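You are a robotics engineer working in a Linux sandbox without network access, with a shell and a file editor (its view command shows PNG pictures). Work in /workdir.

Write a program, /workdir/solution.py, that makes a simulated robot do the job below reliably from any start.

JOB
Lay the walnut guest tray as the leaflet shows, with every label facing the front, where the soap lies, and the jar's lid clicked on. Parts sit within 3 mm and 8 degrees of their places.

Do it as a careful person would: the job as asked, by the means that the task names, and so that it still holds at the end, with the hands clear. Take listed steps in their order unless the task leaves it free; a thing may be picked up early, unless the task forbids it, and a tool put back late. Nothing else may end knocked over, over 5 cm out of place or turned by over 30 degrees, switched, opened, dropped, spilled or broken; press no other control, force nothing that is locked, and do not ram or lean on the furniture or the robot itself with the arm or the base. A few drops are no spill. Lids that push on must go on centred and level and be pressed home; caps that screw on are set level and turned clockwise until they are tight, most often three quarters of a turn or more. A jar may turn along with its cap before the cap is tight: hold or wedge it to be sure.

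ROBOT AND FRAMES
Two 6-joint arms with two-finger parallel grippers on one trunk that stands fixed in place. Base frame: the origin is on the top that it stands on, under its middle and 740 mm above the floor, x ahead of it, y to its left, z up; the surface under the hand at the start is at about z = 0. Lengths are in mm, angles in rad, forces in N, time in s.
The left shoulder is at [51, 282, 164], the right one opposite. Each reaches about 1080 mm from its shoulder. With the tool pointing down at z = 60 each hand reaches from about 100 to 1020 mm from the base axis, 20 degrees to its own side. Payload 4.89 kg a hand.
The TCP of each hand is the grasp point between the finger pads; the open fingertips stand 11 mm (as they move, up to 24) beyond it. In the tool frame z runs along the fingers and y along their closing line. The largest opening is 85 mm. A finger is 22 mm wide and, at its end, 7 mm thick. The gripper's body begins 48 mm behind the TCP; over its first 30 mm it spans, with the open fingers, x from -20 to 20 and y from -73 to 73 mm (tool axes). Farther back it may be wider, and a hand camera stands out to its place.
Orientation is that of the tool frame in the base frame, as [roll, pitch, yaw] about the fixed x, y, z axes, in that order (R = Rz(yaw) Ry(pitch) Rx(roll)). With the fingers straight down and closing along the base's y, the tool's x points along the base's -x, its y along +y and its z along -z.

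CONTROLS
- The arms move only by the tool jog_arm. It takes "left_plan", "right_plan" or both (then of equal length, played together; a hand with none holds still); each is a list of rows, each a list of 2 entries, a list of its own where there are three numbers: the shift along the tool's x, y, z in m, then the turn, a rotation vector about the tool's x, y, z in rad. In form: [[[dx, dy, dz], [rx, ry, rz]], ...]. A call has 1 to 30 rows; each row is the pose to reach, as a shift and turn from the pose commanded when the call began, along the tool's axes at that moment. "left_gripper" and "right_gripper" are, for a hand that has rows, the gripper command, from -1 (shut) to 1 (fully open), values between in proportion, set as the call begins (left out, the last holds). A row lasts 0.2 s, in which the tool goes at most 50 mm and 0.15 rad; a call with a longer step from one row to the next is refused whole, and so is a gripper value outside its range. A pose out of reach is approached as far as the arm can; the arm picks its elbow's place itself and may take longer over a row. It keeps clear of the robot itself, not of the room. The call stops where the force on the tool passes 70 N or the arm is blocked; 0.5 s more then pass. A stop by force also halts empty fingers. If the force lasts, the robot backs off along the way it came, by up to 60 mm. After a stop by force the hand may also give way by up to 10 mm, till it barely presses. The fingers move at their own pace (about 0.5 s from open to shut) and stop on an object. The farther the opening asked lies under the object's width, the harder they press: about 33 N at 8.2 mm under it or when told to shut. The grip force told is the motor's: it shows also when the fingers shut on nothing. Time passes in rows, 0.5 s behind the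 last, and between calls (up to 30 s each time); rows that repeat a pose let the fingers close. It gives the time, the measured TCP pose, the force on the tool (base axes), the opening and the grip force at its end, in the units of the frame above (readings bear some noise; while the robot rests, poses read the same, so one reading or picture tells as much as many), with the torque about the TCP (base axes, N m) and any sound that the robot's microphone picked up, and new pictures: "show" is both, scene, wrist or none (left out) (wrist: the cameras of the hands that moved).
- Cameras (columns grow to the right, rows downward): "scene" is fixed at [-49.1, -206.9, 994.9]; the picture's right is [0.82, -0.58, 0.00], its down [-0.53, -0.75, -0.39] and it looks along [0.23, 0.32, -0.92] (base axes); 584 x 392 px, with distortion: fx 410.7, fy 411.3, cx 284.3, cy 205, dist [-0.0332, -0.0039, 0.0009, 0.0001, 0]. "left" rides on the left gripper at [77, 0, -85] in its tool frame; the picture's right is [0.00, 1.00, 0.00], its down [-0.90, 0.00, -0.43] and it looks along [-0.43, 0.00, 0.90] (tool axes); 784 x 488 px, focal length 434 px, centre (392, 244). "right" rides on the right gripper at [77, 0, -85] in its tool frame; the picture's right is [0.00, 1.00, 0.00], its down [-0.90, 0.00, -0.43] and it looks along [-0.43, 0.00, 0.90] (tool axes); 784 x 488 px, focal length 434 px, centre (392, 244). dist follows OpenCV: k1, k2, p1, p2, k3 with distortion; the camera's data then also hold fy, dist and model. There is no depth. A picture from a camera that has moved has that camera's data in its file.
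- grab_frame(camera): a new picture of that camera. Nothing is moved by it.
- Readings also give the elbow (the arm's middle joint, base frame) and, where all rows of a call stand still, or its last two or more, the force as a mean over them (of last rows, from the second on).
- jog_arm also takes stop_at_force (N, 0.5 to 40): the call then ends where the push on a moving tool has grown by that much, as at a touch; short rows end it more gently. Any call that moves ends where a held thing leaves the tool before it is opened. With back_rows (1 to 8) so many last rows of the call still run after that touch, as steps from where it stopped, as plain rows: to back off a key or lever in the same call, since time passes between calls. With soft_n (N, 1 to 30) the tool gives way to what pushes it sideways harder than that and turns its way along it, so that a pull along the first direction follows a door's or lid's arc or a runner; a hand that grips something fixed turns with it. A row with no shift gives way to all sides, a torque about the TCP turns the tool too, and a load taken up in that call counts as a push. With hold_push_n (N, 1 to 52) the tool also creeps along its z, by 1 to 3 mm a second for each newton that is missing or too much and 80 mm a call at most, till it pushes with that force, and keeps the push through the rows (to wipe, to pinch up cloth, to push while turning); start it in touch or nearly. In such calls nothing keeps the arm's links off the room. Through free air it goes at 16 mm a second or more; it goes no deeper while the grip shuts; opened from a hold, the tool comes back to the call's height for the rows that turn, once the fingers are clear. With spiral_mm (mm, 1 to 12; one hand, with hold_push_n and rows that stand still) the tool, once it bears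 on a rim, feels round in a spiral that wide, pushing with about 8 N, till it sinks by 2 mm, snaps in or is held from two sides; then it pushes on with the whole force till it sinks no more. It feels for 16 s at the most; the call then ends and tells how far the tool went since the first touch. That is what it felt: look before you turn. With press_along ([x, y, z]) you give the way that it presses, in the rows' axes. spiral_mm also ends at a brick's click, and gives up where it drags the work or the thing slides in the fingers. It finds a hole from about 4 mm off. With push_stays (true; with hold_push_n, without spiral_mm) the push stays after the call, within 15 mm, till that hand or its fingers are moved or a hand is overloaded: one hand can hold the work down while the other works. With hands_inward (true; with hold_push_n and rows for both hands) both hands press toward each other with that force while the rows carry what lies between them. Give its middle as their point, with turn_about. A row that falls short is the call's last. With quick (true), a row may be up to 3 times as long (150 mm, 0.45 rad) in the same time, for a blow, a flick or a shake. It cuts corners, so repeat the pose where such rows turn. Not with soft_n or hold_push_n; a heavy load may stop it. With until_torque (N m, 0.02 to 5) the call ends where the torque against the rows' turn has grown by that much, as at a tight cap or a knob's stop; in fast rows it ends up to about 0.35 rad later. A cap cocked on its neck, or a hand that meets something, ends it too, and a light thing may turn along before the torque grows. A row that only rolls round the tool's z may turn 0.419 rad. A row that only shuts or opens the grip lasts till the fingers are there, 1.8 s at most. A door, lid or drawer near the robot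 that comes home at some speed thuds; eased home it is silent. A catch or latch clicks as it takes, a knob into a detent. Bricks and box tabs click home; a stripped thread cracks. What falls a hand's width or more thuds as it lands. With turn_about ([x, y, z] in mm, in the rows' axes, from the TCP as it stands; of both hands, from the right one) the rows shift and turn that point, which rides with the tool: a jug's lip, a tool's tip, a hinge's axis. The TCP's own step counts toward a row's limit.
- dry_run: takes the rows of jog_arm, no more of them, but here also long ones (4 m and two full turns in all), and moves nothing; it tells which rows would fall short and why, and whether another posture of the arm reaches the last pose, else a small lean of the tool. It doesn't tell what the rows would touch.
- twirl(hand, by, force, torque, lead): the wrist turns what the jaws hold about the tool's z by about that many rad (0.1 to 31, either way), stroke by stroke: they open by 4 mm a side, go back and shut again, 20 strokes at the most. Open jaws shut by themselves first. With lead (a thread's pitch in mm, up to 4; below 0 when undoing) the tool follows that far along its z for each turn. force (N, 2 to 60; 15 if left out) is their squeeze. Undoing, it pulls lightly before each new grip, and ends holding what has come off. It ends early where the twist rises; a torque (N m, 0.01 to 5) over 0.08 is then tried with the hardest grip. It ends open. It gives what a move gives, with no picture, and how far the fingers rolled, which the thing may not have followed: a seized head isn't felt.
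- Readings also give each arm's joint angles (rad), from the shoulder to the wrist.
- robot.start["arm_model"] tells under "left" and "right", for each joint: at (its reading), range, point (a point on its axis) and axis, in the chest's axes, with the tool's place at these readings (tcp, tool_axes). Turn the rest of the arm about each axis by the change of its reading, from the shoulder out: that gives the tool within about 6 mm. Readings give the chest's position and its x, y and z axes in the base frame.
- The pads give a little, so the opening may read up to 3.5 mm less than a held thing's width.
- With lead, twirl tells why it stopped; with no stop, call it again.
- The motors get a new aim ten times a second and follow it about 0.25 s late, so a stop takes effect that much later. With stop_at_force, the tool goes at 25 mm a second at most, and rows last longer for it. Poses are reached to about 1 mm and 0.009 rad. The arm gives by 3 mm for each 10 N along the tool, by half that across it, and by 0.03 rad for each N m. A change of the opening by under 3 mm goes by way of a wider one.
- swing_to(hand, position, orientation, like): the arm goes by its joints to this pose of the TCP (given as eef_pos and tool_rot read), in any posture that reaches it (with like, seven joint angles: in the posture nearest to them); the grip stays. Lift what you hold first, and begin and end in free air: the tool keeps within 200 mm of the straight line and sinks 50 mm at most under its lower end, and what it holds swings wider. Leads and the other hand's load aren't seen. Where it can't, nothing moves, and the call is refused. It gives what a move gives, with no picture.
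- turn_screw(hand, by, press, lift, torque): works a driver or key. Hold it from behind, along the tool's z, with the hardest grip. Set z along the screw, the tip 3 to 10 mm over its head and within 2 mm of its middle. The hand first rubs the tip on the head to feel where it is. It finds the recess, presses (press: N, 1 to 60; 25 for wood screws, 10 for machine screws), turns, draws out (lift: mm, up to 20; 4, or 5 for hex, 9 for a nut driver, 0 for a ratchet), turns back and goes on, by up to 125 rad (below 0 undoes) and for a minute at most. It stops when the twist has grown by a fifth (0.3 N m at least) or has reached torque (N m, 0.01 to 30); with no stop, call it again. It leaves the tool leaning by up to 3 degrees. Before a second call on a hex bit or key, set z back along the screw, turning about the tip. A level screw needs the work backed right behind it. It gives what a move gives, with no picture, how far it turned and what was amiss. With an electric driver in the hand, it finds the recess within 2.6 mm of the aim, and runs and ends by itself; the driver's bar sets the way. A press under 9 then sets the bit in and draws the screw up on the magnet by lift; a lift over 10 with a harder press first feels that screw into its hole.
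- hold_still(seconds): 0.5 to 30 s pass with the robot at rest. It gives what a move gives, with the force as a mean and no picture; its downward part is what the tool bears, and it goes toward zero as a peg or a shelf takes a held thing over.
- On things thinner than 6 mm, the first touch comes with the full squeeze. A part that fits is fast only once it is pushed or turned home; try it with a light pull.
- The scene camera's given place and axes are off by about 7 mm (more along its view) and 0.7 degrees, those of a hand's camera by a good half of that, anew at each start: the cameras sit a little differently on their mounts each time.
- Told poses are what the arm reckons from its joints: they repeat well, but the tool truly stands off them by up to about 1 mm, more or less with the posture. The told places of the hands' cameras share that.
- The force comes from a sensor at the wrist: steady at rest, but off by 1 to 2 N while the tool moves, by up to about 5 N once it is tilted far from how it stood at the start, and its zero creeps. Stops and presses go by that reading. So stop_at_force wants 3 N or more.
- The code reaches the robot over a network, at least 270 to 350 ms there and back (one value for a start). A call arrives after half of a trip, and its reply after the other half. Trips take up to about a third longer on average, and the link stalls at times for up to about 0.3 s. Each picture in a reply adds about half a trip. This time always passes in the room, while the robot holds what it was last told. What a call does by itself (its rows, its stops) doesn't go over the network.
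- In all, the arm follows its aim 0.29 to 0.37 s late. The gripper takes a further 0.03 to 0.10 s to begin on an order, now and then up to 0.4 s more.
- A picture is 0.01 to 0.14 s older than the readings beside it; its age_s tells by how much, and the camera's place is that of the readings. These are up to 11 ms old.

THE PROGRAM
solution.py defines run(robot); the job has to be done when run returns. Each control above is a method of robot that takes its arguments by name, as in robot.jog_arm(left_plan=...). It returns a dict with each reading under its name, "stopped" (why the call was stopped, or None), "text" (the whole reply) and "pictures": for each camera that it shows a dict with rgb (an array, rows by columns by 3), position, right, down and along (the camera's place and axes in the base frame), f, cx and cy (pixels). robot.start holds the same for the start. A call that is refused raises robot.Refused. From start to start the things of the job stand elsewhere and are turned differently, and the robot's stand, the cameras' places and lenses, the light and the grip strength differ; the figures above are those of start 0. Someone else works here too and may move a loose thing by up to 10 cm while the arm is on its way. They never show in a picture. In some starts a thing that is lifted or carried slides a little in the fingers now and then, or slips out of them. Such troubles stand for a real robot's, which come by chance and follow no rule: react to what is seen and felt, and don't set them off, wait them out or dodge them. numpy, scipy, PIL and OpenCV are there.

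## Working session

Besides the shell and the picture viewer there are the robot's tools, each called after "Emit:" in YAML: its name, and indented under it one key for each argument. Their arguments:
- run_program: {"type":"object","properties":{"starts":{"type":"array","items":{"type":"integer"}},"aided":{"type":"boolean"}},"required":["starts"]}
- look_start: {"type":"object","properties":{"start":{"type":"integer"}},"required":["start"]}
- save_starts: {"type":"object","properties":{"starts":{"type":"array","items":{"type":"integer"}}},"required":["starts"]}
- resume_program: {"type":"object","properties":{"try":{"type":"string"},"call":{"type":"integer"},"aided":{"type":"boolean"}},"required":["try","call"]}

Start 0 reads:
clock: 0.0
left_eef_pos: [499.1, 256.2, 278.1]
left_tool_rot: [-3.142, 0.0, 3.14]
left_contact_force: [0.0, 0.0, 0.0]
left_moment: [0.0, 0.0, 0.0]
left_gripper_width: 85.1
left_finger_force: 0.1
left_joint angles: [0.066, -0.087, 0.0, 1.831, 1.744, 1.571, 0.066]
left_elbow: [23.1, 416.0, 586.9]
right_eef_pos: [516.3, -220.2, 341.7]
right_tool_rot: [3.142, 0.0, 3.142]
right_contact_force: [0.0, 0.0, 0.0]
right_moment: [0.0, 0.0, 0.0]
right_gripper_width: 85.1
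right_finger_force: 0.1
right_joint angles: [0.141, -0.028, 0.0, 1.613, 1.583, 1.571, 0.141]
right_elbow: [46.8, -415.1, 589.1]
chest position: [0.0, -0.1, 164.0]
chest axes: [[1.0, -0.0002, 0.0], [0.0002, 1.0, 0.0], [0.0, 0.0, 1.0]]
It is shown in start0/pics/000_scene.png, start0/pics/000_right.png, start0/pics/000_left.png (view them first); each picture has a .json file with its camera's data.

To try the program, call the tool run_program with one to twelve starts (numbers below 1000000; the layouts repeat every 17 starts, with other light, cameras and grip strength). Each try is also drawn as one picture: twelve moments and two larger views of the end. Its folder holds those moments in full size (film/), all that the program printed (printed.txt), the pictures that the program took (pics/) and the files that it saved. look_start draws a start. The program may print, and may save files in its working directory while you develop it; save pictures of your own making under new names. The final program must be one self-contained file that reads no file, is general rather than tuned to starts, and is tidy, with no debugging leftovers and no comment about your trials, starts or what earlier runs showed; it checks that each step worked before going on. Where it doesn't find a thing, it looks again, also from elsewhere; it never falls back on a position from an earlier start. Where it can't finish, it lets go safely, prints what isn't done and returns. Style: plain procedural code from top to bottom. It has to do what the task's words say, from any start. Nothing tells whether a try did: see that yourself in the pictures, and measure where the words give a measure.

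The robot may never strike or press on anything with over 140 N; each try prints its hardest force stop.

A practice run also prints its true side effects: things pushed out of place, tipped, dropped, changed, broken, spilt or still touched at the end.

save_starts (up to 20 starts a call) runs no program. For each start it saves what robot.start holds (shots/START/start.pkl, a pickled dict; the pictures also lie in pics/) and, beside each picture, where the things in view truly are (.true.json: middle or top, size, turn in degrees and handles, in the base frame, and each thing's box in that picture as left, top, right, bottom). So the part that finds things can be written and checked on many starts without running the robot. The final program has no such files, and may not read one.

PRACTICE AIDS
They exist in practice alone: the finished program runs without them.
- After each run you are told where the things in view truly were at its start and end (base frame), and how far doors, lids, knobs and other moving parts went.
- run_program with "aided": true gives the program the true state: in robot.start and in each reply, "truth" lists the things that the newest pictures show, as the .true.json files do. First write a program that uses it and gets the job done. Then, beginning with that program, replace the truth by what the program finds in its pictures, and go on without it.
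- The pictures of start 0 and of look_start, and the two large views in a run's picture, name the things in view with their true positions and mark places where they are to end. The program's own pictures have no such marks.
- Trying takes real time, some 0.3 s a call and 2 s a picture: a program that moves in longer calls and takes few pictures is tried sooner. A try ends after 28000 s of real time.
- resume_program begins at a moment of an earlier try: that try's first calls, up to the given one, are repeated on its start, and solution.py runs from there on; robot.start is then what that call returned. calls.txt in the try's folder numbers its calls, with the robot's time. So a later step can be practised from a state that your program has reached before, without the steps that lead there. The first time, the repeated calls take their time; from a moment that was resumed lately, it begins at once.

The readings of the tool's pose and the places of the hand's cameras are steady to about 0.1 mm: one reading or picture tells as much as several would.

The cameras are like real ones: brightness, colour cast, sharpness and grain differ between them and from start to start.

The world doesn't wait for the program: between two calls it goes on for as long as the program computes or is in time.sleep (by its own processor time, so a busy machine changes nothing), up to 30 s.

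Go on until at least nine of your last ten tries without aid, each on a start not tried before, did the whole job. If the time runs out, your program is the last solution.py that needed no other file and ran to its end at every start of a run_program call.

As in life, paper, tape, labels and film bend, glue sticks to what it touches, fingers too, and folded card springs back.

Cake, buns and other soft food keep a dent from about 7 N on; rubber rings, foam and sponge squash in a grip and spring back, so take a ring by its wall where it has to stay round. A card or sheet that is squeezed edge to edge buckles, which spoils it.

```bash
cd /workdir; ls -laR . | head -50; cat start0/pics/*.json; nproc; python3 -V
```

```text
.:
total 16
drwxr-xr-x  4 agent agent 4096 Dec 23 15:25 .
drwxr-xr-x 22 root  root  4096 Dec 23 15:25 ..
drwxr-xr-x  2 agent agent 4096 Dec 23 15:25 pics
drwxr-xr-x  3 agent agent 4096 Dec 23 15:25 start0

./pics:
total 8
drwxr-xr-x 2 agent agent 4096 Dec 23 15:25 .
drwxr-xr-x 4 agent agent 4096 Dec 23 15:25 ..

./start0:
total 12
drwxr-xr-x 3 agent agent 4096 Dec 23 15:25 .
drwxr-xr-x 4 agent agent 4096 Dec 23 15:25 ..
drwxr-xr-x 2 agent agent 4096 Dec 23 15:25 pics

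./start0/pics:
total 1384
drwxr-xr-x 2 agent agent   4096 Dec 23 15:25 .
drwxr-xr-x 3 agent agent   4096 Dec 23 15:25 ..
-rw-r--r-- 1 agent agent    189 Jan  1  1970 000_left.json
-rw-r--r-- 1 agent agent 532621 Jan  1  1970 000_left.png
-rw-r--r-- 1 agent agent    192 Jan  1  1970 000_right.json
-rw-r--r-- 1 agent agent 526347 Jan  1  1970 000_right.png
-rw-r--r-- 1 agent agent    275 Jan  1  1970 000_scene.json
-rw-r--r-- 1 agent agent 327998 Jan  1  1970 000_scene.png
{"position": [422.0, 255.6, 362.7], "right": [0.001, 1.0, -0.0019], "down": [0.9029, -0.0002, 0.43], "along": [0.43, -0.0022, -0.9028], "f": 434.0, "cx": 392.0, "cy": 244.0, "age_s": 0.034}{"position": [439.5, -220.0, 427.9], "right": [-0.0004, 1.0, -0.0015], "down": [0.903, 0.001, 0.4297], "along": [0.4297, -0.0011, -0.903], "f": 434.0, "cx": 392.0, "cy": 244.0, "age_s": 0.027}{"position": [-49.1, -206.9, 994.9], "right": [0.8181, -0.5751, 0.0], "down": [-0.5288, -0.7522, -0.3931], "along": [0.2261, 0.3216, -0.9195], "f": 410.7, "cx": 284.3, "cy": 205.0, "fy": 411.3, "dist": [-0.0332, -0.0039, 0.0009, 0.0001, 0], "model": "radial", "age_s": 0.048}2
Python 3.13.15
```

View /workdir/start0/pics/000_scene.png

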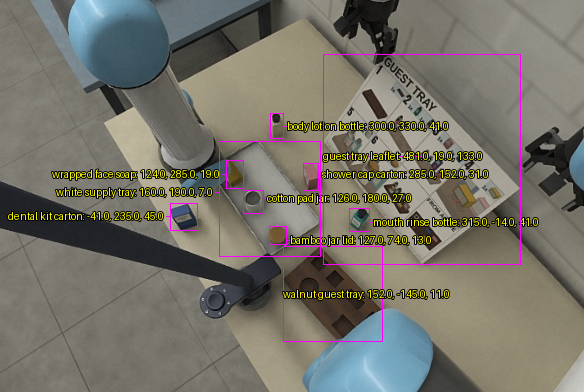

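View /workdir/start0/pics/000_right.png

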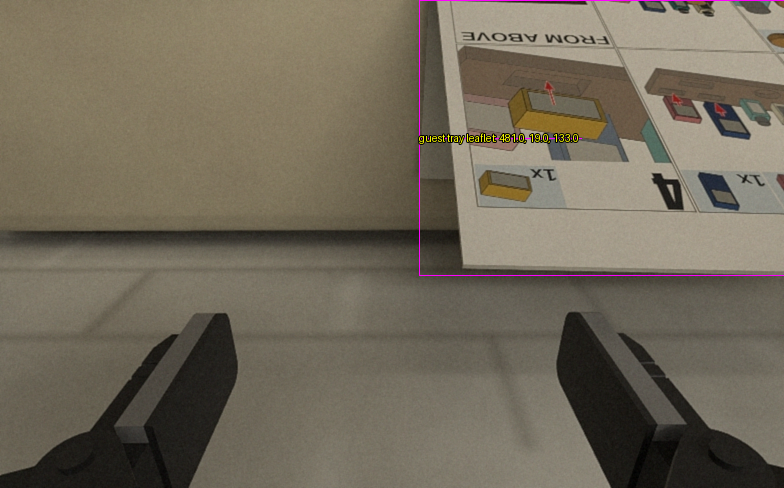

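View /workdir/start0/pics/000_left.png

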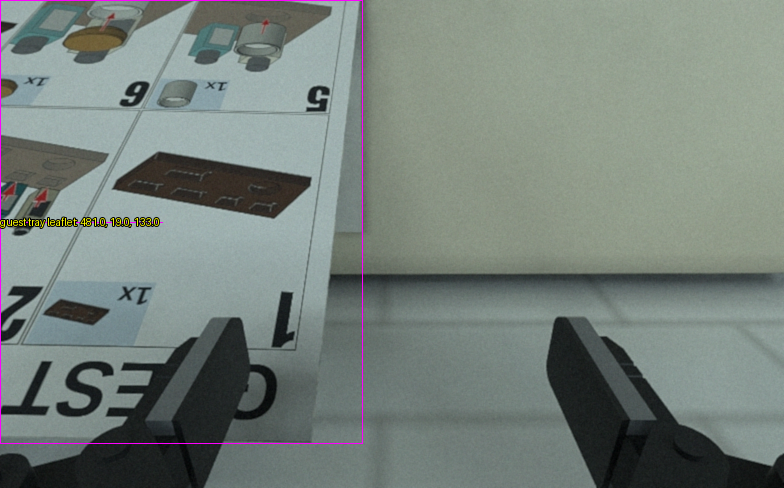

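Emit:
save_starts:
  starts: [0,1,2,3,4,5,6,7,8,9,10,11,12,13,14,15,16]

```text
shots/0: start.pkl, pics/000_scene.true.json, pics/000_right.true.json, pics/000_left.true.json
shots/1: start.pkl, pics/000_scene.true.json, pics/000_right.true.json, pics/000_left.true.json
shots/2: start.pkl, pics/000_scene.true.json, pics/000_right.true.json, pics/000_left.true.json
shots/3: start.pkl, pics/000_scene.true.json, pics/000_right.true.json, pics/000_left.true.json
shots/4: start.pkl, pics/000_scene.true.json, pics/000_right.true.json, pics/000_left.true.json
shots/5: start.pkl, pics/000_scene.true.json, pics/000_right.true.json, pics/000_left.true.json
shots/6: start.pkl, pics/000_scene.true.json, pics/000_right.true.json, pics/000_left.true.json
shots/7: start.pkl, pics/000_scene.true.json, pics/000_right.true.json, pics/000_left.true.json
shots/8: start.pkl, pics/000_scene.true.json, pics/000_right.true.json, pics/000_left.true.json
shots/9: start.pkl, pics/000_scene.true.json, pics/000_right.true.json, pics/000_left.true.json
shots/10: start.pkl, pics/000_scene.true.json, pics/000_right.true.json, pics/000_left.true.json
shots/11: start.pkl, pics/000_scene.true.json, pics/000_right.true.json, pics/000_left.true.json
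shots/12: start.pkl, pics/000_scene.true.json, pics/000_right.true.json, pics/000_left.true.json
shots/13: start.pkl, pics/000_scene.true.json, pics/000_right.true.json, pics/000_left.true.json
shots/14: start.pkl, pics/000_scene.true.json, pics/000_right.true.json, pics/000_left.true.json
shots/15: start.pkl, pics/000_scene.true.json, pics/000_right.true.json, pics/000_left.true.json
shots/16: start.pkl, pics/000_scene.true.json, pics/000_right.true.json, pics/000_left.true.json
```

```bash
cd /workdir; cat shots/0/pics/000_scene.true.json; echo; python3 -c "
import pickle
d=pickle.load(open('shots/0/start.pkl','rb'))
for k,v in d.items():
    if k=='pictures':
        for c,p in v.items(): print(c,{a:(b if a!='rgb' else b.shape) for a,b in p.items()})
    else: print(k,v)
"; ls shots/0/pics; pip list 2>/dev/null
```

```text
{"time_s": 0.0, "things": [{"name": "walnut guest tray", "centre": [152.0, -145.0, 11.0], "size": [256.0, 122.0, 21.0], "yaw": -83.0, "tilt": 0, "foot_top_z": [0.0, 21.0], "box": [283, 246, 382, 341]}, {"name": "body lotion bottle", "centre": [300.0, 330.0, 41.0], "size": [30.0, 30.0, 82.0], "yaw": 166.0, "tilt": 0, "foot_top_z": [0.0, 82.0], "box": [270, 113, 283, 138]}, {"name": "mouth rinse bottle", "centre": [315.0, -14.0, 41.0], "size": [30.0, 30.0, 82.0], "yaw": -77.0, "tilt": 0, "foot_top_z": [0.0, 82.0], "box": [349, 208, 369, 231]}, {"name": "dental kit carton", "centre": [-41.0, 235.0, 45.0], "size": [44.0, 24.0, 90.0], "yaw": -16.0, "tilt": 0, "foot_top_z": [0.0, 90.0], "box": [170, 203, 197, 230]}, {"name": "shower cap carton", "centre": [285.0, 152.0, 31.0], "size": [44.0, 24.0, 62.0], "yaw": -109.0, "tilt": 0, "foot_top_z": [0.0, 62.0], "box": [303, 163, 318, 190]}, {"name": "wrapped face soap", "centre": [124.0, 285.0, 19.0], "size":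 [58.0, 36.0, 30.0], "yaw": -90.0, "tilt": 0, "foot_top_z": [4.0, 34.0], "box": [226, 160, 243, 188]}, {"name": "cotton pad jar", "centre": [126.0, 180.0, 27.0], "size": [45.0, 45.0, 46.0], "yaw": -90.0, "tilt": 0, "foot_top_z": [4.0, 50.0], "box": [243, 190, 263, 213]}, {"name": "bamboo jar lid", "centre": [127.0, 74.0, 13.0], "size": [45.0, 45.0, 17.0], "yaw": 79.0, "tilt": 0, "foot_top_z": [4.0, 21.0], "box": [269, 226, 286, 244]}, {"name": "guest tray leaflet", "centre": [481.0, 19.0, 133.0], "size": [420.0, 193.0, 265.0], "yaw": -92.0, "tilt": 0, "foot_top_z": [0.0, 265.0], "box": [323, 54, 520, 264]}, {"name": "white supply tray", "centre": [160.0, 190.0, 7.0], "size": [300.0, 160.0, 14.0], "yaw": -90.0, "tilt": 0, "foot_top_z": [0.0, 14.0], "box": [219, 141, 320, 256]}]}
stopped None
text clock: 0.0
left_eef_pos: [499.1, 256.2, 278.1]
left_tool_rot: [-3.142, 0.0, 3.14]
left_contact_force: [0.0, 0.0, 0.0]
left_moment: [0.0, 0.0, 0.0]
left_gripper_width: 85.1
left_finger_force: 0.1
left_joint angles: [0.066, -0.087, 0.0, 1.831, 1.744, 1.571, 0.066]
left_elbow: [23.1, 416.0, 586.9]
right_eef_pos: [516.3, -220.2, 341.7]
right_tool_rot: [3.142, 0.0, 3.142]
right_contact_force: [0.0, 0.0, 0.0]
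right_moment: [0.0, 0.0, 0.0]
right_gripper_width: 85.1
right_finger_force: 0.1
right_joint angles: [0.141, -0.028, 0.0, 1.613, 1.583, 1.571, 0.141]
right_elbow: [46.8, -415.1, 589.1]
chest position: [0.0, -0.1, 164.0]
chest axes: [[1.0, -0.0002, 0.0], [0.0002, 1.0, 0.0], [0.0, 0.0, 1.0]]
clock 0.0
left_eef_pos [499.1, 256.2, 278.1]
left_tool_rot [-3.142, 0.0, 3.14]
left_contact_force [0.0, 0.0, 0.0]
left_moment [0.0, 0.0, 0.0]
left_gripper_width 85.1
left_finger_force 0.1
left_joint angles [0.066, -0.087, 0.0, 1.831, 1.744, 1.571, 0.066]
left_elbow [23.1, 416.0, 586.9]
right_eef_pos [516.3, -220.2, 341.7]
right_tool_rot [3.142, 0.0, 3.142]
right_contact_force [0.0, 0.0, 0.0]
right_moment [0.0, 0.0, 0.0]
right_gripper_width 85.1
right_finger_force 0.1
right_joint angles [0.141, -0.028, 0.0, 1.613, 1.583, 1.571, 0.141]
right_elbow [46.8, -415.1, 589.1]
chest position [0.0, -0.1, 164.0]
chest axes [[1.0, -0.0002, 0.0], [0.0002, 1.0, 0.0], [0.0, 0.0, 1.0]]
scene {'position': array([ -49.1, -206.9,  994.9]), 'right': array([ 0.8181, -0.5751,  0.    ]), 'down': array([-0.5288, -0.7522, -0.3931]), 'along': array([ 0.2261,  0.3216, -0.9195]), 'f': 410.7, 'cx': 284.3, 'cy': 205.0, 'fy': 411.3, 'dist': array([-0.0332, -0.0039,  0.0009,  0.0001,  0.    ]), 'model': 'radial', 'age_s': 0.048, 'rgb': (392, 584, 3)}
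right {'position': array([ 439.5, -220. ,  427.9]), 'right': array([-4.0e-04,  1.0e+00, -1.5e-03]), 'down': array([0.903 , 0.001 , 0.4297]), 'along': array([ 0.4297, -0.0011, -0.903 ]), 'f': 434.0, 'cx': 392.0, 'cy': 244.0, 'age_s': 0.027, 'rgb': (488, 784, 3)}
left {'position': array([422. , 255.6, 362.7]), 'right': array([ 0.001 ,  1.    , -0.0019]), 'down': array([ 9.029e-01, -2.000e-04,  4.300e-01]), 'along': array([ 0.43  , -0.0022, -0.9028]), 'f': 434.0, 'cx': 392.0, 'cy': 244.0, 'age_s': 0.034, 'rgb': (488, 784, 3)}
arm_model {'left': {'at': [0.0672, -0.08744, 0.0, 1.83085, 1.74358, 1.57045, 0.06562], 'range': [[-2.96706, 2.96706], [-1.65806, 1.95477], [0.0, 0.0], [0.03491, 2.86234], [-1.15192, 4.76475], [-2.96706, 2.96706], [-3.05433, 3.05433]], 'point': [[60.0, 420.0, 0.0], [50.7, 282.3, 0.0], [50.7, 282.3, 0.0], [22.5, 415.5, 423.4], [407.8, 389.6, 356.1], [399.3, 262.9, 356.1], [499.1, 256.2, 256.1]], 'axis': [[0.0, 0.0, -1.0], [0.0671, 0.9977, 0.0], [0.0, 0.0, 0.0], [0.0671, 0.9977, 0.0], [-0.0671, -0.9977, 0.0], [0.9977, -0.0671, 0.0002], [-0.0002, 0.0003, 1.0]], 'slides': [False, False, False, False, False, False, False], 'tcp': [499.1, 256.1, 114.1], 'tool_axes': [[-1.0, 0.0014, -0.0002], [0.0014, 1.0, -0.0003], [0.0002, -0.0003, -1.0]]}, 'right': {'at': [0.14085, -0.02862, 0.0, 1.61181, 1.58301, 1.5708, 0.14102], 'range': [[-2.96706, 2.96706], [-1.65806, 1.95477], [0.0, 0.0], [0.03491, 2.86234], [-1.15192, 4.76475], [-2.96706, 2.96706], [-3.05433, 3.05433]], 'point': [[60.0, -420.0, 0.0], [40.6, -283.4, 0.0], [40.6, -283.4, 0.0], [47.0, -414.8, 424.9], [435.1, -359.7, 420.0], [417.3, -234.0, 420.0], [516.2, -220.0, 319.9]], 'axis': [[0.0, 0.0, 1.0], [-0.1404, 0.9901, 0.0], [0.0, 0.0, 0.0], [-0.1404, 0.9901, 0.0], [0.1404, -0.9901, 0.0], [-0.9901, -0.1404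, 0.0003], [-0.0003, 0.0, -1.0]], 'slides': [False, False, False, False, False, False, False], 'tcp': [516.2, -219.9, 177.9], 'tool_axes': [[-1.0, 0.0002, 0.0003], [0.0002, 1.0, 0.0], [-0.0003, 0.0, -1.0]]}}
000_left.json
000_left.png
000_left.true.json
000_right.json
000_right.png
000_right.true.json
000_scene.json
000_scene.png
000_scene.true.json
```

```bash
cd /workdir; mkdir -p tmp; python3 -c "
import cv2,numpy as np
for k,ss in enumerate([range(0,6),range(6,12),range(12,17)]):
    ims=[cv2.resize(cv2.imread(f'shots/{s}/pics/000_scene.png'),None,fx=1.5,fy=1.5,interpolation=cv2.INTER_CUBIC) for s in ss]
    for s,i in zip(ss,ims): cv2.putText(i,str(s),(10,30),0,1,(0,0,255),2)
    while len(ims)<6: ims.append(ims[0]*0)
    cv2.imwrite(f'tmp/m{k}.png',np.vstack([np.hstack(ims[i:i+2]) for i in (0,2,4)]))
"
```

```text
(no output)
```

View /workdir/tmp/m0.png

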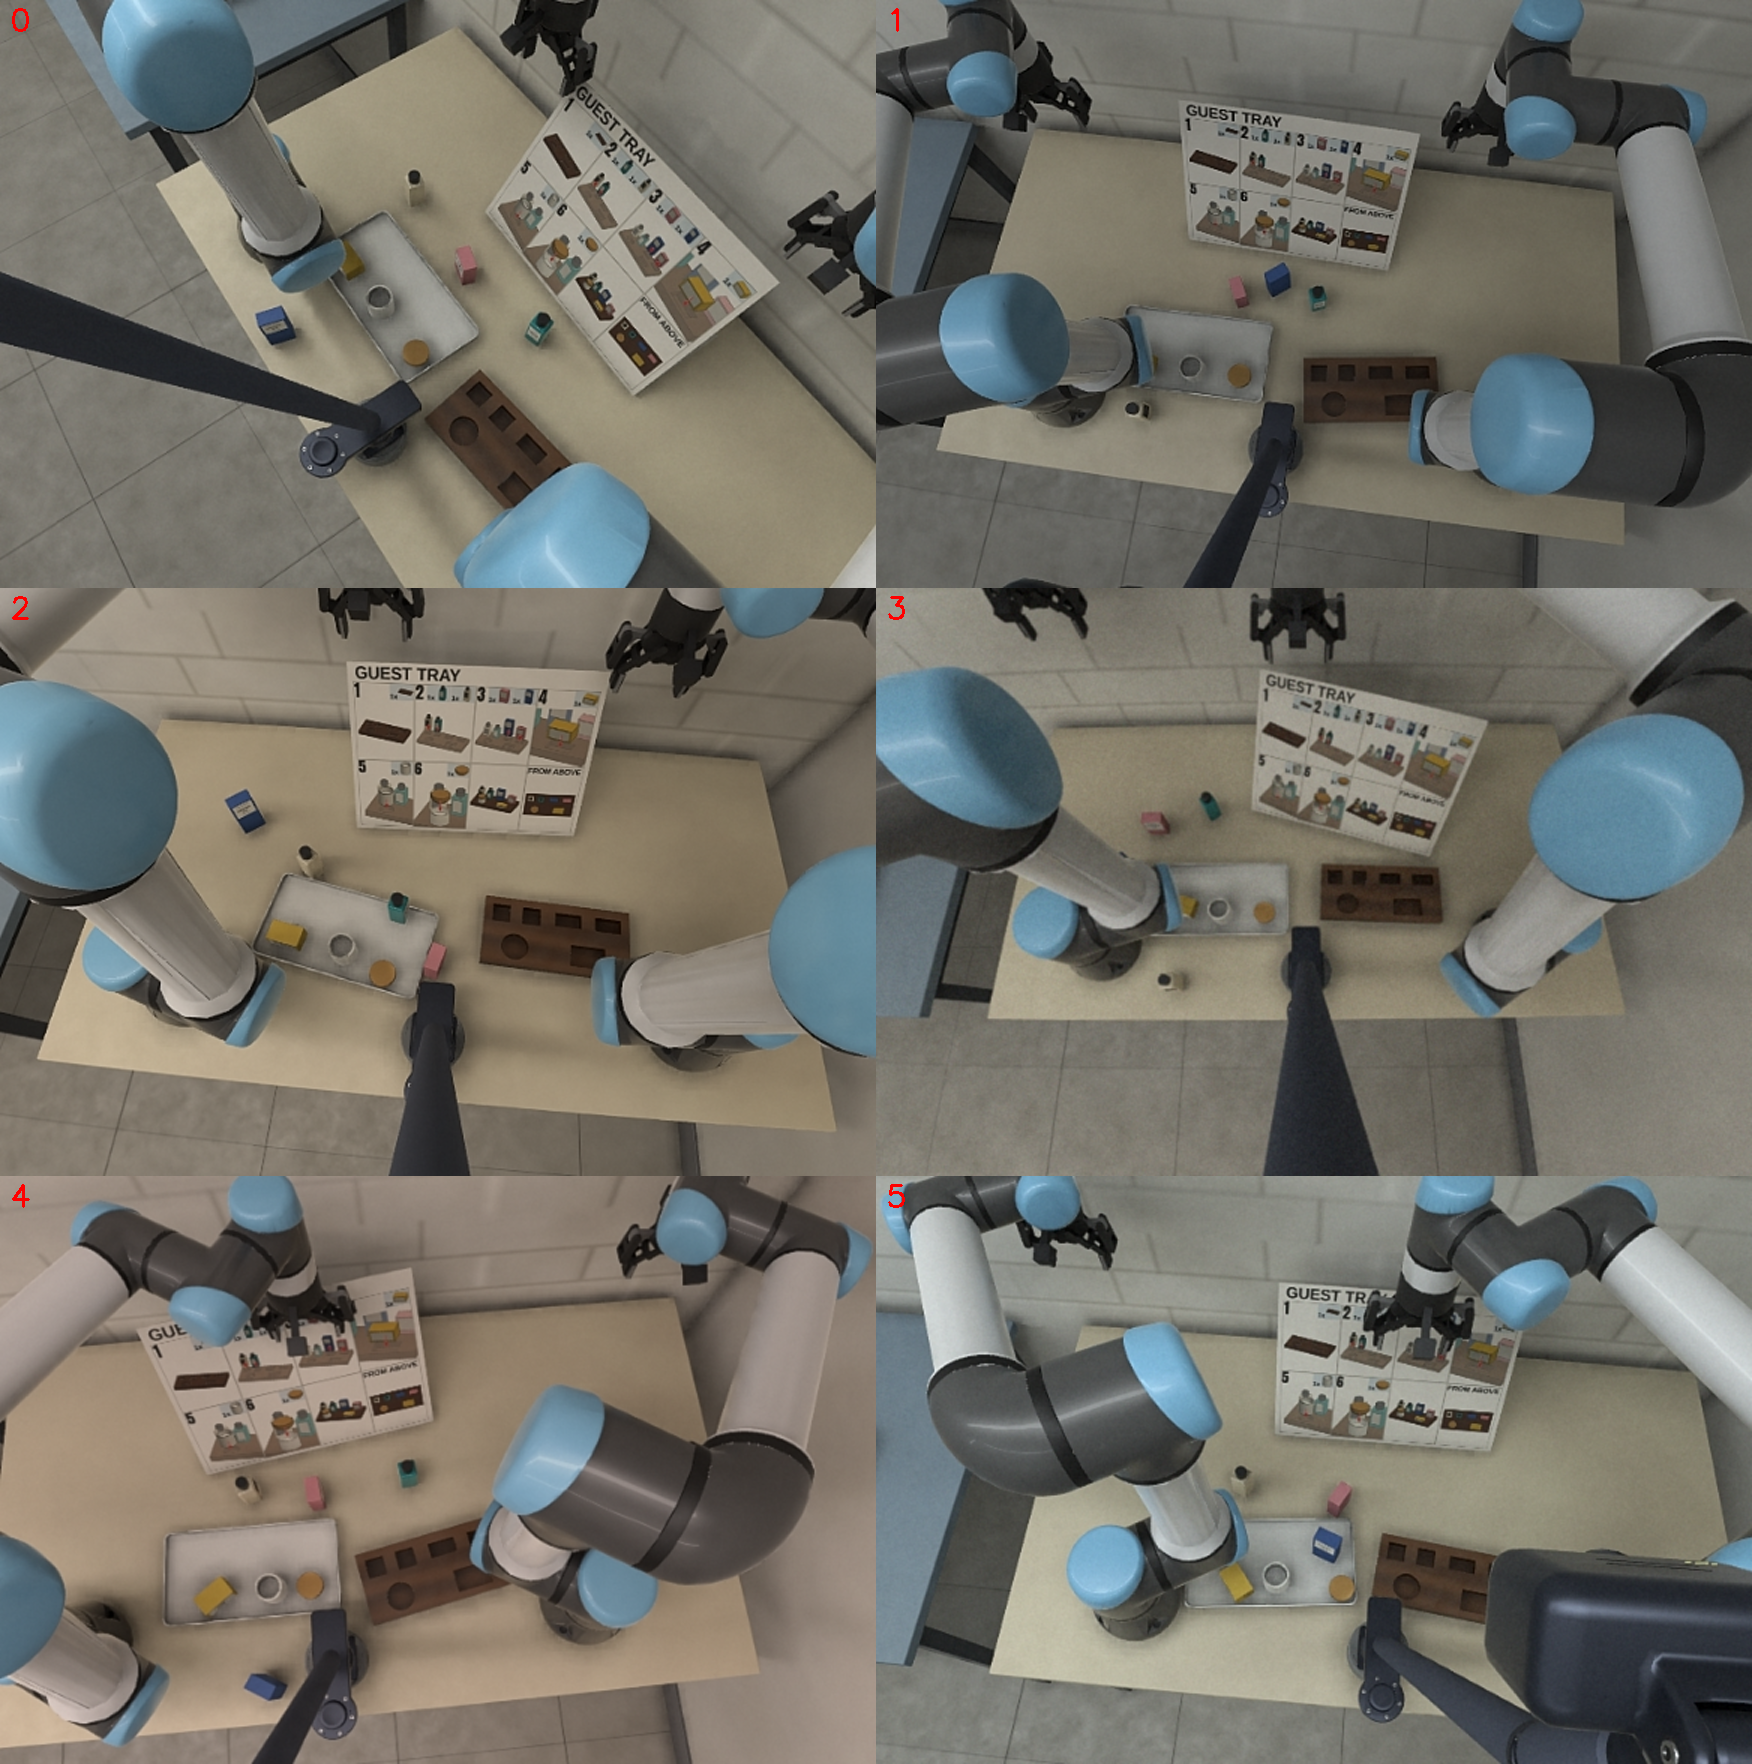

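```bash
cd /workdir; python3 -c "
import json,pickle
for s in range(17):
    d=pickle.load(open(f'shots/{s}/start.pkl','rb'))
    print('--',s,d['left_eef_pos'],d['right_eef_pos'],d['pictures']['scene']['position'],d['chest position'],d['arm_model']['left']['point'][0],d['arm_model']['right']['point'][0])
    for t in json.load(open(f'shots/{s}/pics/000_scene.true.json'))['things']:
        print('  ',t['name'][:14],[int(x) for x in t['centre']],[int(x) for x in t['size']],int(t['yaw']),t['tilt'] or '')
"; python3 -c "
import importlib.metadata as m
print([(d.name,d.version) for d in m.distributions()])"
```

```text
-- 0 [499.1, 256.2, 278.1] [516.3, -220.2, 341.7] [ -49.1 -206.9  994.9] [0.0, -0.1, 164.0] [60.0, 420.0, 0.0] [60.0, -420.0, 0.0]
   walnut guest t [152, -145, 11] [256, 122, 21] -83 
   body lotion bo [300, 330, 41] [30, 30, 82] 166 
   mouth rinse bo [315, -14, 41] [30, 30, 82] -77 
   dental kit car [-41, 235, 45] [44, 24, 90] -16 
   shower cap car [285, 152, 31] [44, 24, 62] -109 
   wrapped face s [124, 285, 19] [58, 36, 30] -90 
   cotton pad jar [126, 180, 27] [45, 45, 46] -90 
   bamboo jar lid [127, 74, 13] [45, 45, 17] 79 
   guest tray lea [481, 19, 133] [420, 193, 265] -92 
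   white supply t [160, 190, 7] [300, 160, 14] -90 
-- 1 [485.5, 437.4, 271.8] [512.9, -281.9, 271.7] [ -41.6  -58.  1069.6] [0.1, 0.0, 164.0] [60.0, 420.0, 0.0] [60.0, -420.0, 0.0]
   walnut guest t [132, -162, 11] [256, 122, 21] -82 
   body lotion bo [33, 263, 41] [30, 30, 82] 6 
   mouth rinse bo [293, -40, 41] [30, 30, 82] -67 
   dental kit car [317, 41, 45] [44, 24, 90] 129 
   shower cap car [288, 116, 31] [44, 24, 62] 26 
   wrapped face s [124, 285, 19] [58, 36, 30] -90 
   cotton pad jar [126, 180, 27] [45, 45, 46] -90 
   bamboo jar lid [126, 90, 13] [45, 45, 17] -90 
   guest tray lea [486, 30, 133] [420, 193, 265] -92 
-- 2 [544.7, 134.9, 320.1] [490.3, -272.9, 300.9] [-98.3   4.7 832.8] [0.0, 0.0, 164.0] [60.0, 420.0, 0.0] [60.0, -420.0, 0.0]
   walnut guest t [191, -200, 11] [256, 122, 21] -93 
   body lotion bo [288, 246, 41] [30, 30, 82] 55 
   mouth rinse bo [212, 77, 45] [30, 30, 82] -12 
   dental kit car [379, 384, 45] [44, 24, 90] -52 
   shower cap car [126, 7, 31] [44, 24, 62] 164 
   wrapped face s [153, 267, 19] [58, 36, 30] -102 
   cotton pad jar [134, 164, 27] [45, 45, 46] -102 
   bamboo jar lid [101, 93, 13] [45, 45, 17] -151 
   guest tray lea [491, -28, 133] [420, 193, 265] -88 
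-- 3 [545.8, 430.0, 332.4] [474.9, 9.0, 334.0] [-1.052e+02 -4.000e-01  8.278e+02] [0.2, 0.1, 164.0] [60.0, 420.0, 0.0] [60.0, -420.0, 0.0]
   walnut guest t [167, -161, 11] [256, 122, 21] -92 
   body lotion bo [-20, 264, 41] [30, 30, 82] -84 
   mouth rinse bo [369, 212, 41] [30, 30, 82] 126 
   shower cap car [330, 334, 31] [44, 24, 62] -89 
   wrapped face s [141, 260, 19] [58, 36, 30] -107 
   cotton pad jar [125, 176, 27] [45, 45, 46] -90 
   bamboo jar lid [126, 86, 13] [45, 45, 17] -90 
   guest tray lea [408, -105, 133] [420, 193, 265] -107 
-- 4 [475.0, -9.2, 244.3] [524.8, -551.2, 263.6] [ -41.  -138.7 1109.7] [-0.0, -0.1, 163.9] [60.0, 420.0, 0.0] [60.0, -420.0, 0.0]
   walnut guest t [135, -176, 11] [256, 122, 21] -79 
   body lotion bo [298, 137, 41] [30, 30, 82] 16 
   mouth rinse bo [301, -141, 41] [30, 30, 82] -173 
   dental kit car [-31, 111, 45] [44, 24, 90] -120 
   shower cap car [282, 21, 31] [44, 24, 62] 6 
   wrapped face s [122, 199, 19] [58, 36, 30] -53 
   cotton pad jar [125, 103, 27] [45, 45, 46] 0 
   bamboo jar lid [126, 40, 13] [45, 45, 17] -90 
   guest tray lea [470, 25, 133] [420, 193, 265] -81 
   white supply t [160, 140, 7] [300, 160, 14] -90 
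-- 5 [545.1, 544.1, 292.4] [388.9, 1.9, 345.7] [-161.7  120.7 1093.7] [-0.1, 0.1, 163.9] [60.0, 420.0, 0.0] [60.0, -420.0, 0.0]
   walnut guest t [135, -121, 11] [256, 122, 21] -97 
   body lotion bo [283, 259, 41] [30, 30, 82] 156 
   dental kit car [169, 97, 49] [44, 24, 90] -112 
   shower cap car [264, 80, 31] [44, 24, 62] 150 
   wrapped face s [98, 249, 19] [58, 36, 30] 37 
   cotton pad jar [110, 180, 27] [45, 45, 46] -84 
   bamboo jar lid [105, 65, 13] [45, 45, 17] 141 
   guest tray lea [496, 3, 133] [420, 193, 265] -90 
-- 6 [489.6, 424.4, 242.3] [558.6, -54.3, 344.9] [ -28.  -112.6 1023.5] [-0.1, -0.0, 163.8] [60.0, 420.0, 0.0] [60.0, -420.0, 0.0]
   walnut guest t [175, -166, 11] [256, 122, 21] -32 
   body lotion bo [-54, 203, 41] [30, 30, 82] -66 
   mouth rinse bo [371, 243, 41] [30, 30, 82] -155 
   dental kit car [312, 160, 45] [44, 24, 90] 19 
   shower cap car [214, 198, 35] [44, 24, 62] 171 
   wrapped face s [129, 271, 19] [58, 36, 30] -94 
   cotton pad jar [124, 167, 27] [45, 45, 46] -94 
   bamboo jar lid [118, 77, 13] [45, 45, 17] -94 
   guest tray lea [478, -81, 133] [420, 193, 265] -98 
-- 7 [513.7, 282.6, 254.9] [441.2, -176.7, 255.1] [ -41.5  -75.5 1031.4] [-0.1, -0.0, 164.1] [60.0, 420.0, 0.0] [60.0, -420.0, 0.0]
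   walnut guest t [178, -223, 11] [256, 122, 21] 141 
   body lotion bo [59, 194, 41] [30, 30, 82] 143 
   mouth rinse bo [281, 51, 41] [30, 30, 82] -62 
   dental kit car [-26, 259, 45] [44, 24, 90] 113 
   shower cap car [323, 225, 31] [44, 24, 62] -5 
   wrapped face s [143, 293, 19] [58, 36, 30] 109 
   cotton pad jar [126, 180, 27] [45, 45, 46] -90 
   bamboo jar lid [133, 108, 13] [45, 45, 17] -131 
   guest tray lea [472, -100, 133] [420, 193, 265] -97 
   white supply t [160, 190, 7] [300, 160, 14] -90 
-- 8 [493.3, 268.4, 300.8] [588.8, -294.1, 263.1] [-106.3   -9.7  827.6] [0.1, 0.0, 164.2] [60.0, 420.0, 0.0] [60.0, -420.0, 0.0]
   walnut guest t [143, -151, 11] [256, 122, 21] -96 
   body lotion bo [-35, 142, 41] [30, 30, 82] -158 
   mouth rinse bo [270, -51, 41] [30, 30, 82] -22 
   dental kit car [249, 136, 45] [44, 24, 90] 10 
   shower cap car [360, 211, 31] [44, 24, 62] 105 
   wrapped face s [105, 262, 19] [58, 36, 30] -89 
   cotton pad jar [109, 157, 27] [45, 45, 46] -89 
   bamboo jar lid [111, 67, 13] [45, 45, 17] -89 
   guest tray lea [461, -105, 133] [420, 193, 265] -82 
-- 9 [511.9, 229.5, 301.0] [566.9, -239.2, 327.4] [-97.1  -9.  834.1] [-0.0, -0.2, 163.9] [60.0, 420.0, 0.0] [60.0, -420.0, 0.0]
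   walnut guest t [205, -193, 11] [256, 122, 21] -10 
   body lotion bo [380, 258, 41] [30, 30, 82] 142 
   mouth rinse bo [209, 215, 45] [30, 30, 82] 166 
   dental kit car [50, 173, 45] [44, 24, 90] 112 
   shower cap car [181, -38, 31] [44, 24, 62] -117 
   wrapped face s [136, 282, 19] [58, 36, 30] -92 
   cotton pad jar [134, 177, 27] [45, 45, 46] -92 
   bamboo jar lid [140, 103, 13] [45, 45, 17] 94 
   guest tray lea [509, -53, 133] [420, 193, 265] -89 
-- 10 [535.9, 167.6, 312.7] [525.7, -197.5, 349.9] [ -18.7 -147.3 1009.9] [0.2, -0.1, 164.0] [60.0, 420.0, 0.0] [60.0, -420.0, 0.0]
   walnut guest t [128, -107, 11] [256, 122, 21] -89 
   body lotion bo [28, 127, 41] [30, 30, 82] -35 
   mouth rinse bo [356, 88, 41] [30, 30, 82] 143 
   dental kit car [-37, 108, 45] [44, 24, 90] 49 
   shower cap car [283, -123, 31] [44, 24, 62] 89 
   wrapped face s [124, 285, 19] [58, 36, 30] -90 
   cotton pad jar [109, 198, 27] [45, 45, 46] 153 
   bamboo jar lid [126, 90, 13] [45, 45, 17] -90 
   guest tray lea [497, -126, 133] [420, 193, 265] -91 
-- 11 [539.4, 327.0, 291.9] [513.3, -281.7, 271.6] [-104.4    6.9  828.5] [0.0, 0.1, 164.0] [60.0, 420.0, 0.0] [60.0, -420.0, 0.0]
   walnut guest t [150, -143, 11] [256, 122, 21] -85 
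   body lotion bo [87, 98, 41] [30, 30, 82] -6 
   mouth rinse bo [258, -30, 41] [30, 30, 82] 164 
   dental kit car [-7, 298, 45] [44, 24, 90] 38 
   shower cap car [272, 370, 31] [44, 24, 62] 31 
   wrapped face s [212, 243, 19] [58, 36, 30] -88 
   cotton pad jar [217, 145, 27] [45, 45, 46] -173 
   bamboo jar lid [212, 71, 13] [45, 45, 17] 37 
   guest tray lea [478, -62, 133] [420, 193, 265] -81 
   white supply t [248, 186, 7] [300, 160, 14] -87 
-- 12 [664.6, 276.7, 257.8] [593.1, -168.8, 284.1] [ 518.1    6.1 1076.5] [-0.2, 0.2, 163.9] [60.0, 420.0, 0.0] [60.0, -420.0, 0.0]
   walnut guest t [168, 119, 11] [256, 122, 21] 84 
   body lotion bo [90, -117, 45] [30, 30, 82] 2 
   mouth rinse bo [43, 164, 41] [30, 30, 82] -16 
   dental kit car [334, -273, 45] [44, 24, 90] -83 
   shower cap car [-3, -211, 31] [44, 24, 62] 0 
   wrapped face s [176, -285, 19] [58, 36, 30] 90 
   cotton pad jar [155, -177, 27] [45, 45, 46] 87 
   bamboo jar lid [174, -90, 13] [45, 45, 17] 90 
-- 13 [560.7, 17.6, 348.3] [483.2, -358.1, 316.7] [-101.5    1.2  830.3] [-0.1, -0.0, 164.0] [60.0, 420.0, 0.0] [60.0, -420.0, 0.0]
   walnut guest t [108, -180, 11] [256, 122, 21] -85 
   body lotion bo [309, 302, 41] [30, 30, 82] 177 
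   mouth rinse bo [385, 114, 41] [30, 30, 82] -121 
   dental kit car [15, 116, 45] [44, 24, 90] 156 
   shower cap car [221, -136, 31] [44, 24, 62] 107 
   wrapped face s [124, 235, 19] [58, 36, 30] -90 
   cotton pad jar [134, 119, 27] [45, 45, 46] -10 
   bamboo jar lid [126, 40, 13] [45, 45, 17] -90 
   guest tray lea [421, -149, 133] [420, 193, 265] -94 
-- 14 [430.7, 487.5, 303.0] [472.8, 40.4, 305.0] [-94.   15.7 837.8] [-0.1, 0.0, 164.2] [60.0, 420.0, 0.0] [60.0, -420.0, 0.0]
   walnut guest t [150, -167, 11] [256, 122, 21] -85 
   body lotion bo [175, 234, 45] [30, 30, 82] -160 
   mouth rinse bo [273, 395, 41] [30, 30, 82] 5 
   dental kit car [306, 160, 45] [44, 24, 90] -152 
   shower cap car [36, 116, 31] [44, 24, 62] 1 
   wrapped face s [124, 269, 19] [58, 36, 30] -88 
   cotton pad jar [126, 149, 27] [45, 45, 46] 110 
   bamboo jar lid [116, 66, 13] [45, 45, 17] -17 
   guest tray lea [390, -93, 133] [420, 193, 265] -92 
-- 15 [478.1, 293.4, 325.0] [467.8, -79.2, 249.8] [-106.5  -11.   827.6] [0.1, 0.1, 164.0] [60.0, 420.0, 0.0] [60.0, -420.0, 0.0]
   walnut guest t [153, -187, 11] [256, 122, 21] 77 
   body lotion bo [-26, 114, 41] [30, 30, 82] -140 
   mouth rinse bo [197, 150, 45] [30, 30, 82] 83 
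   dental kit car [307, 119, 45] [44, 24, 90] -58 
   shower cap car [385, 231, 31] [44, 24, 62] 154 
   cotton pad jar [122, 175, 27] [45, 45, 46] -89 
   bamboo jar lid [124, 85, 13] [45, 45, 17] -89 
   guest tray lea [493, -49, 133] [420, 193, 265] -95 
-- 16 [471.8, 304.8, 312.9] [532.1, -178.2, 285.8] [-103.     3.   829.3] [-0.2, 0.1, 164.0] [60.0, 420.0, 0.0] [60.0, -420.0, 0.0]
   walnut guest t [143, -154, 11] [256, 122, 21] -92 
   body lotion bo [371, 245, 41] [30, 30, 82] 159 
   mouth rinse bo [268, -123, 41] [30, 30, 82] 121 
   dental kit car [-34, 232, 45] [44, 24, 90] 128 
   shower cap car [215, 378, 31] [44, 24, 62] -135 
   cotton pad jar [138, 196, 27] [45, 45, 46] 68 
   bamboo jar lid [143, 113, 13] [45, 45, 17] 111 
   guest tray lea [446, -118, 133] [420, 193, 265] -79 
[('opencv-python-headless', '4.12.0.88'), ('PyOpenGL', '3.1.10'), ('scipy', '1.16.1'), ('pillow', '12.3.0'), ('fsspec', '2024.12.0'), ('numpy', '2.3.5'), ('absl-py', '2.2.2'), ('glfw', '2.10.0'), ('mujoco', '3.10.0'), ('etils', '1.12.0'), ('typing_extensions', '4.15.0'), ('importlib_resources', '6.4.4'), ('zipp', '3.21.0')]
```

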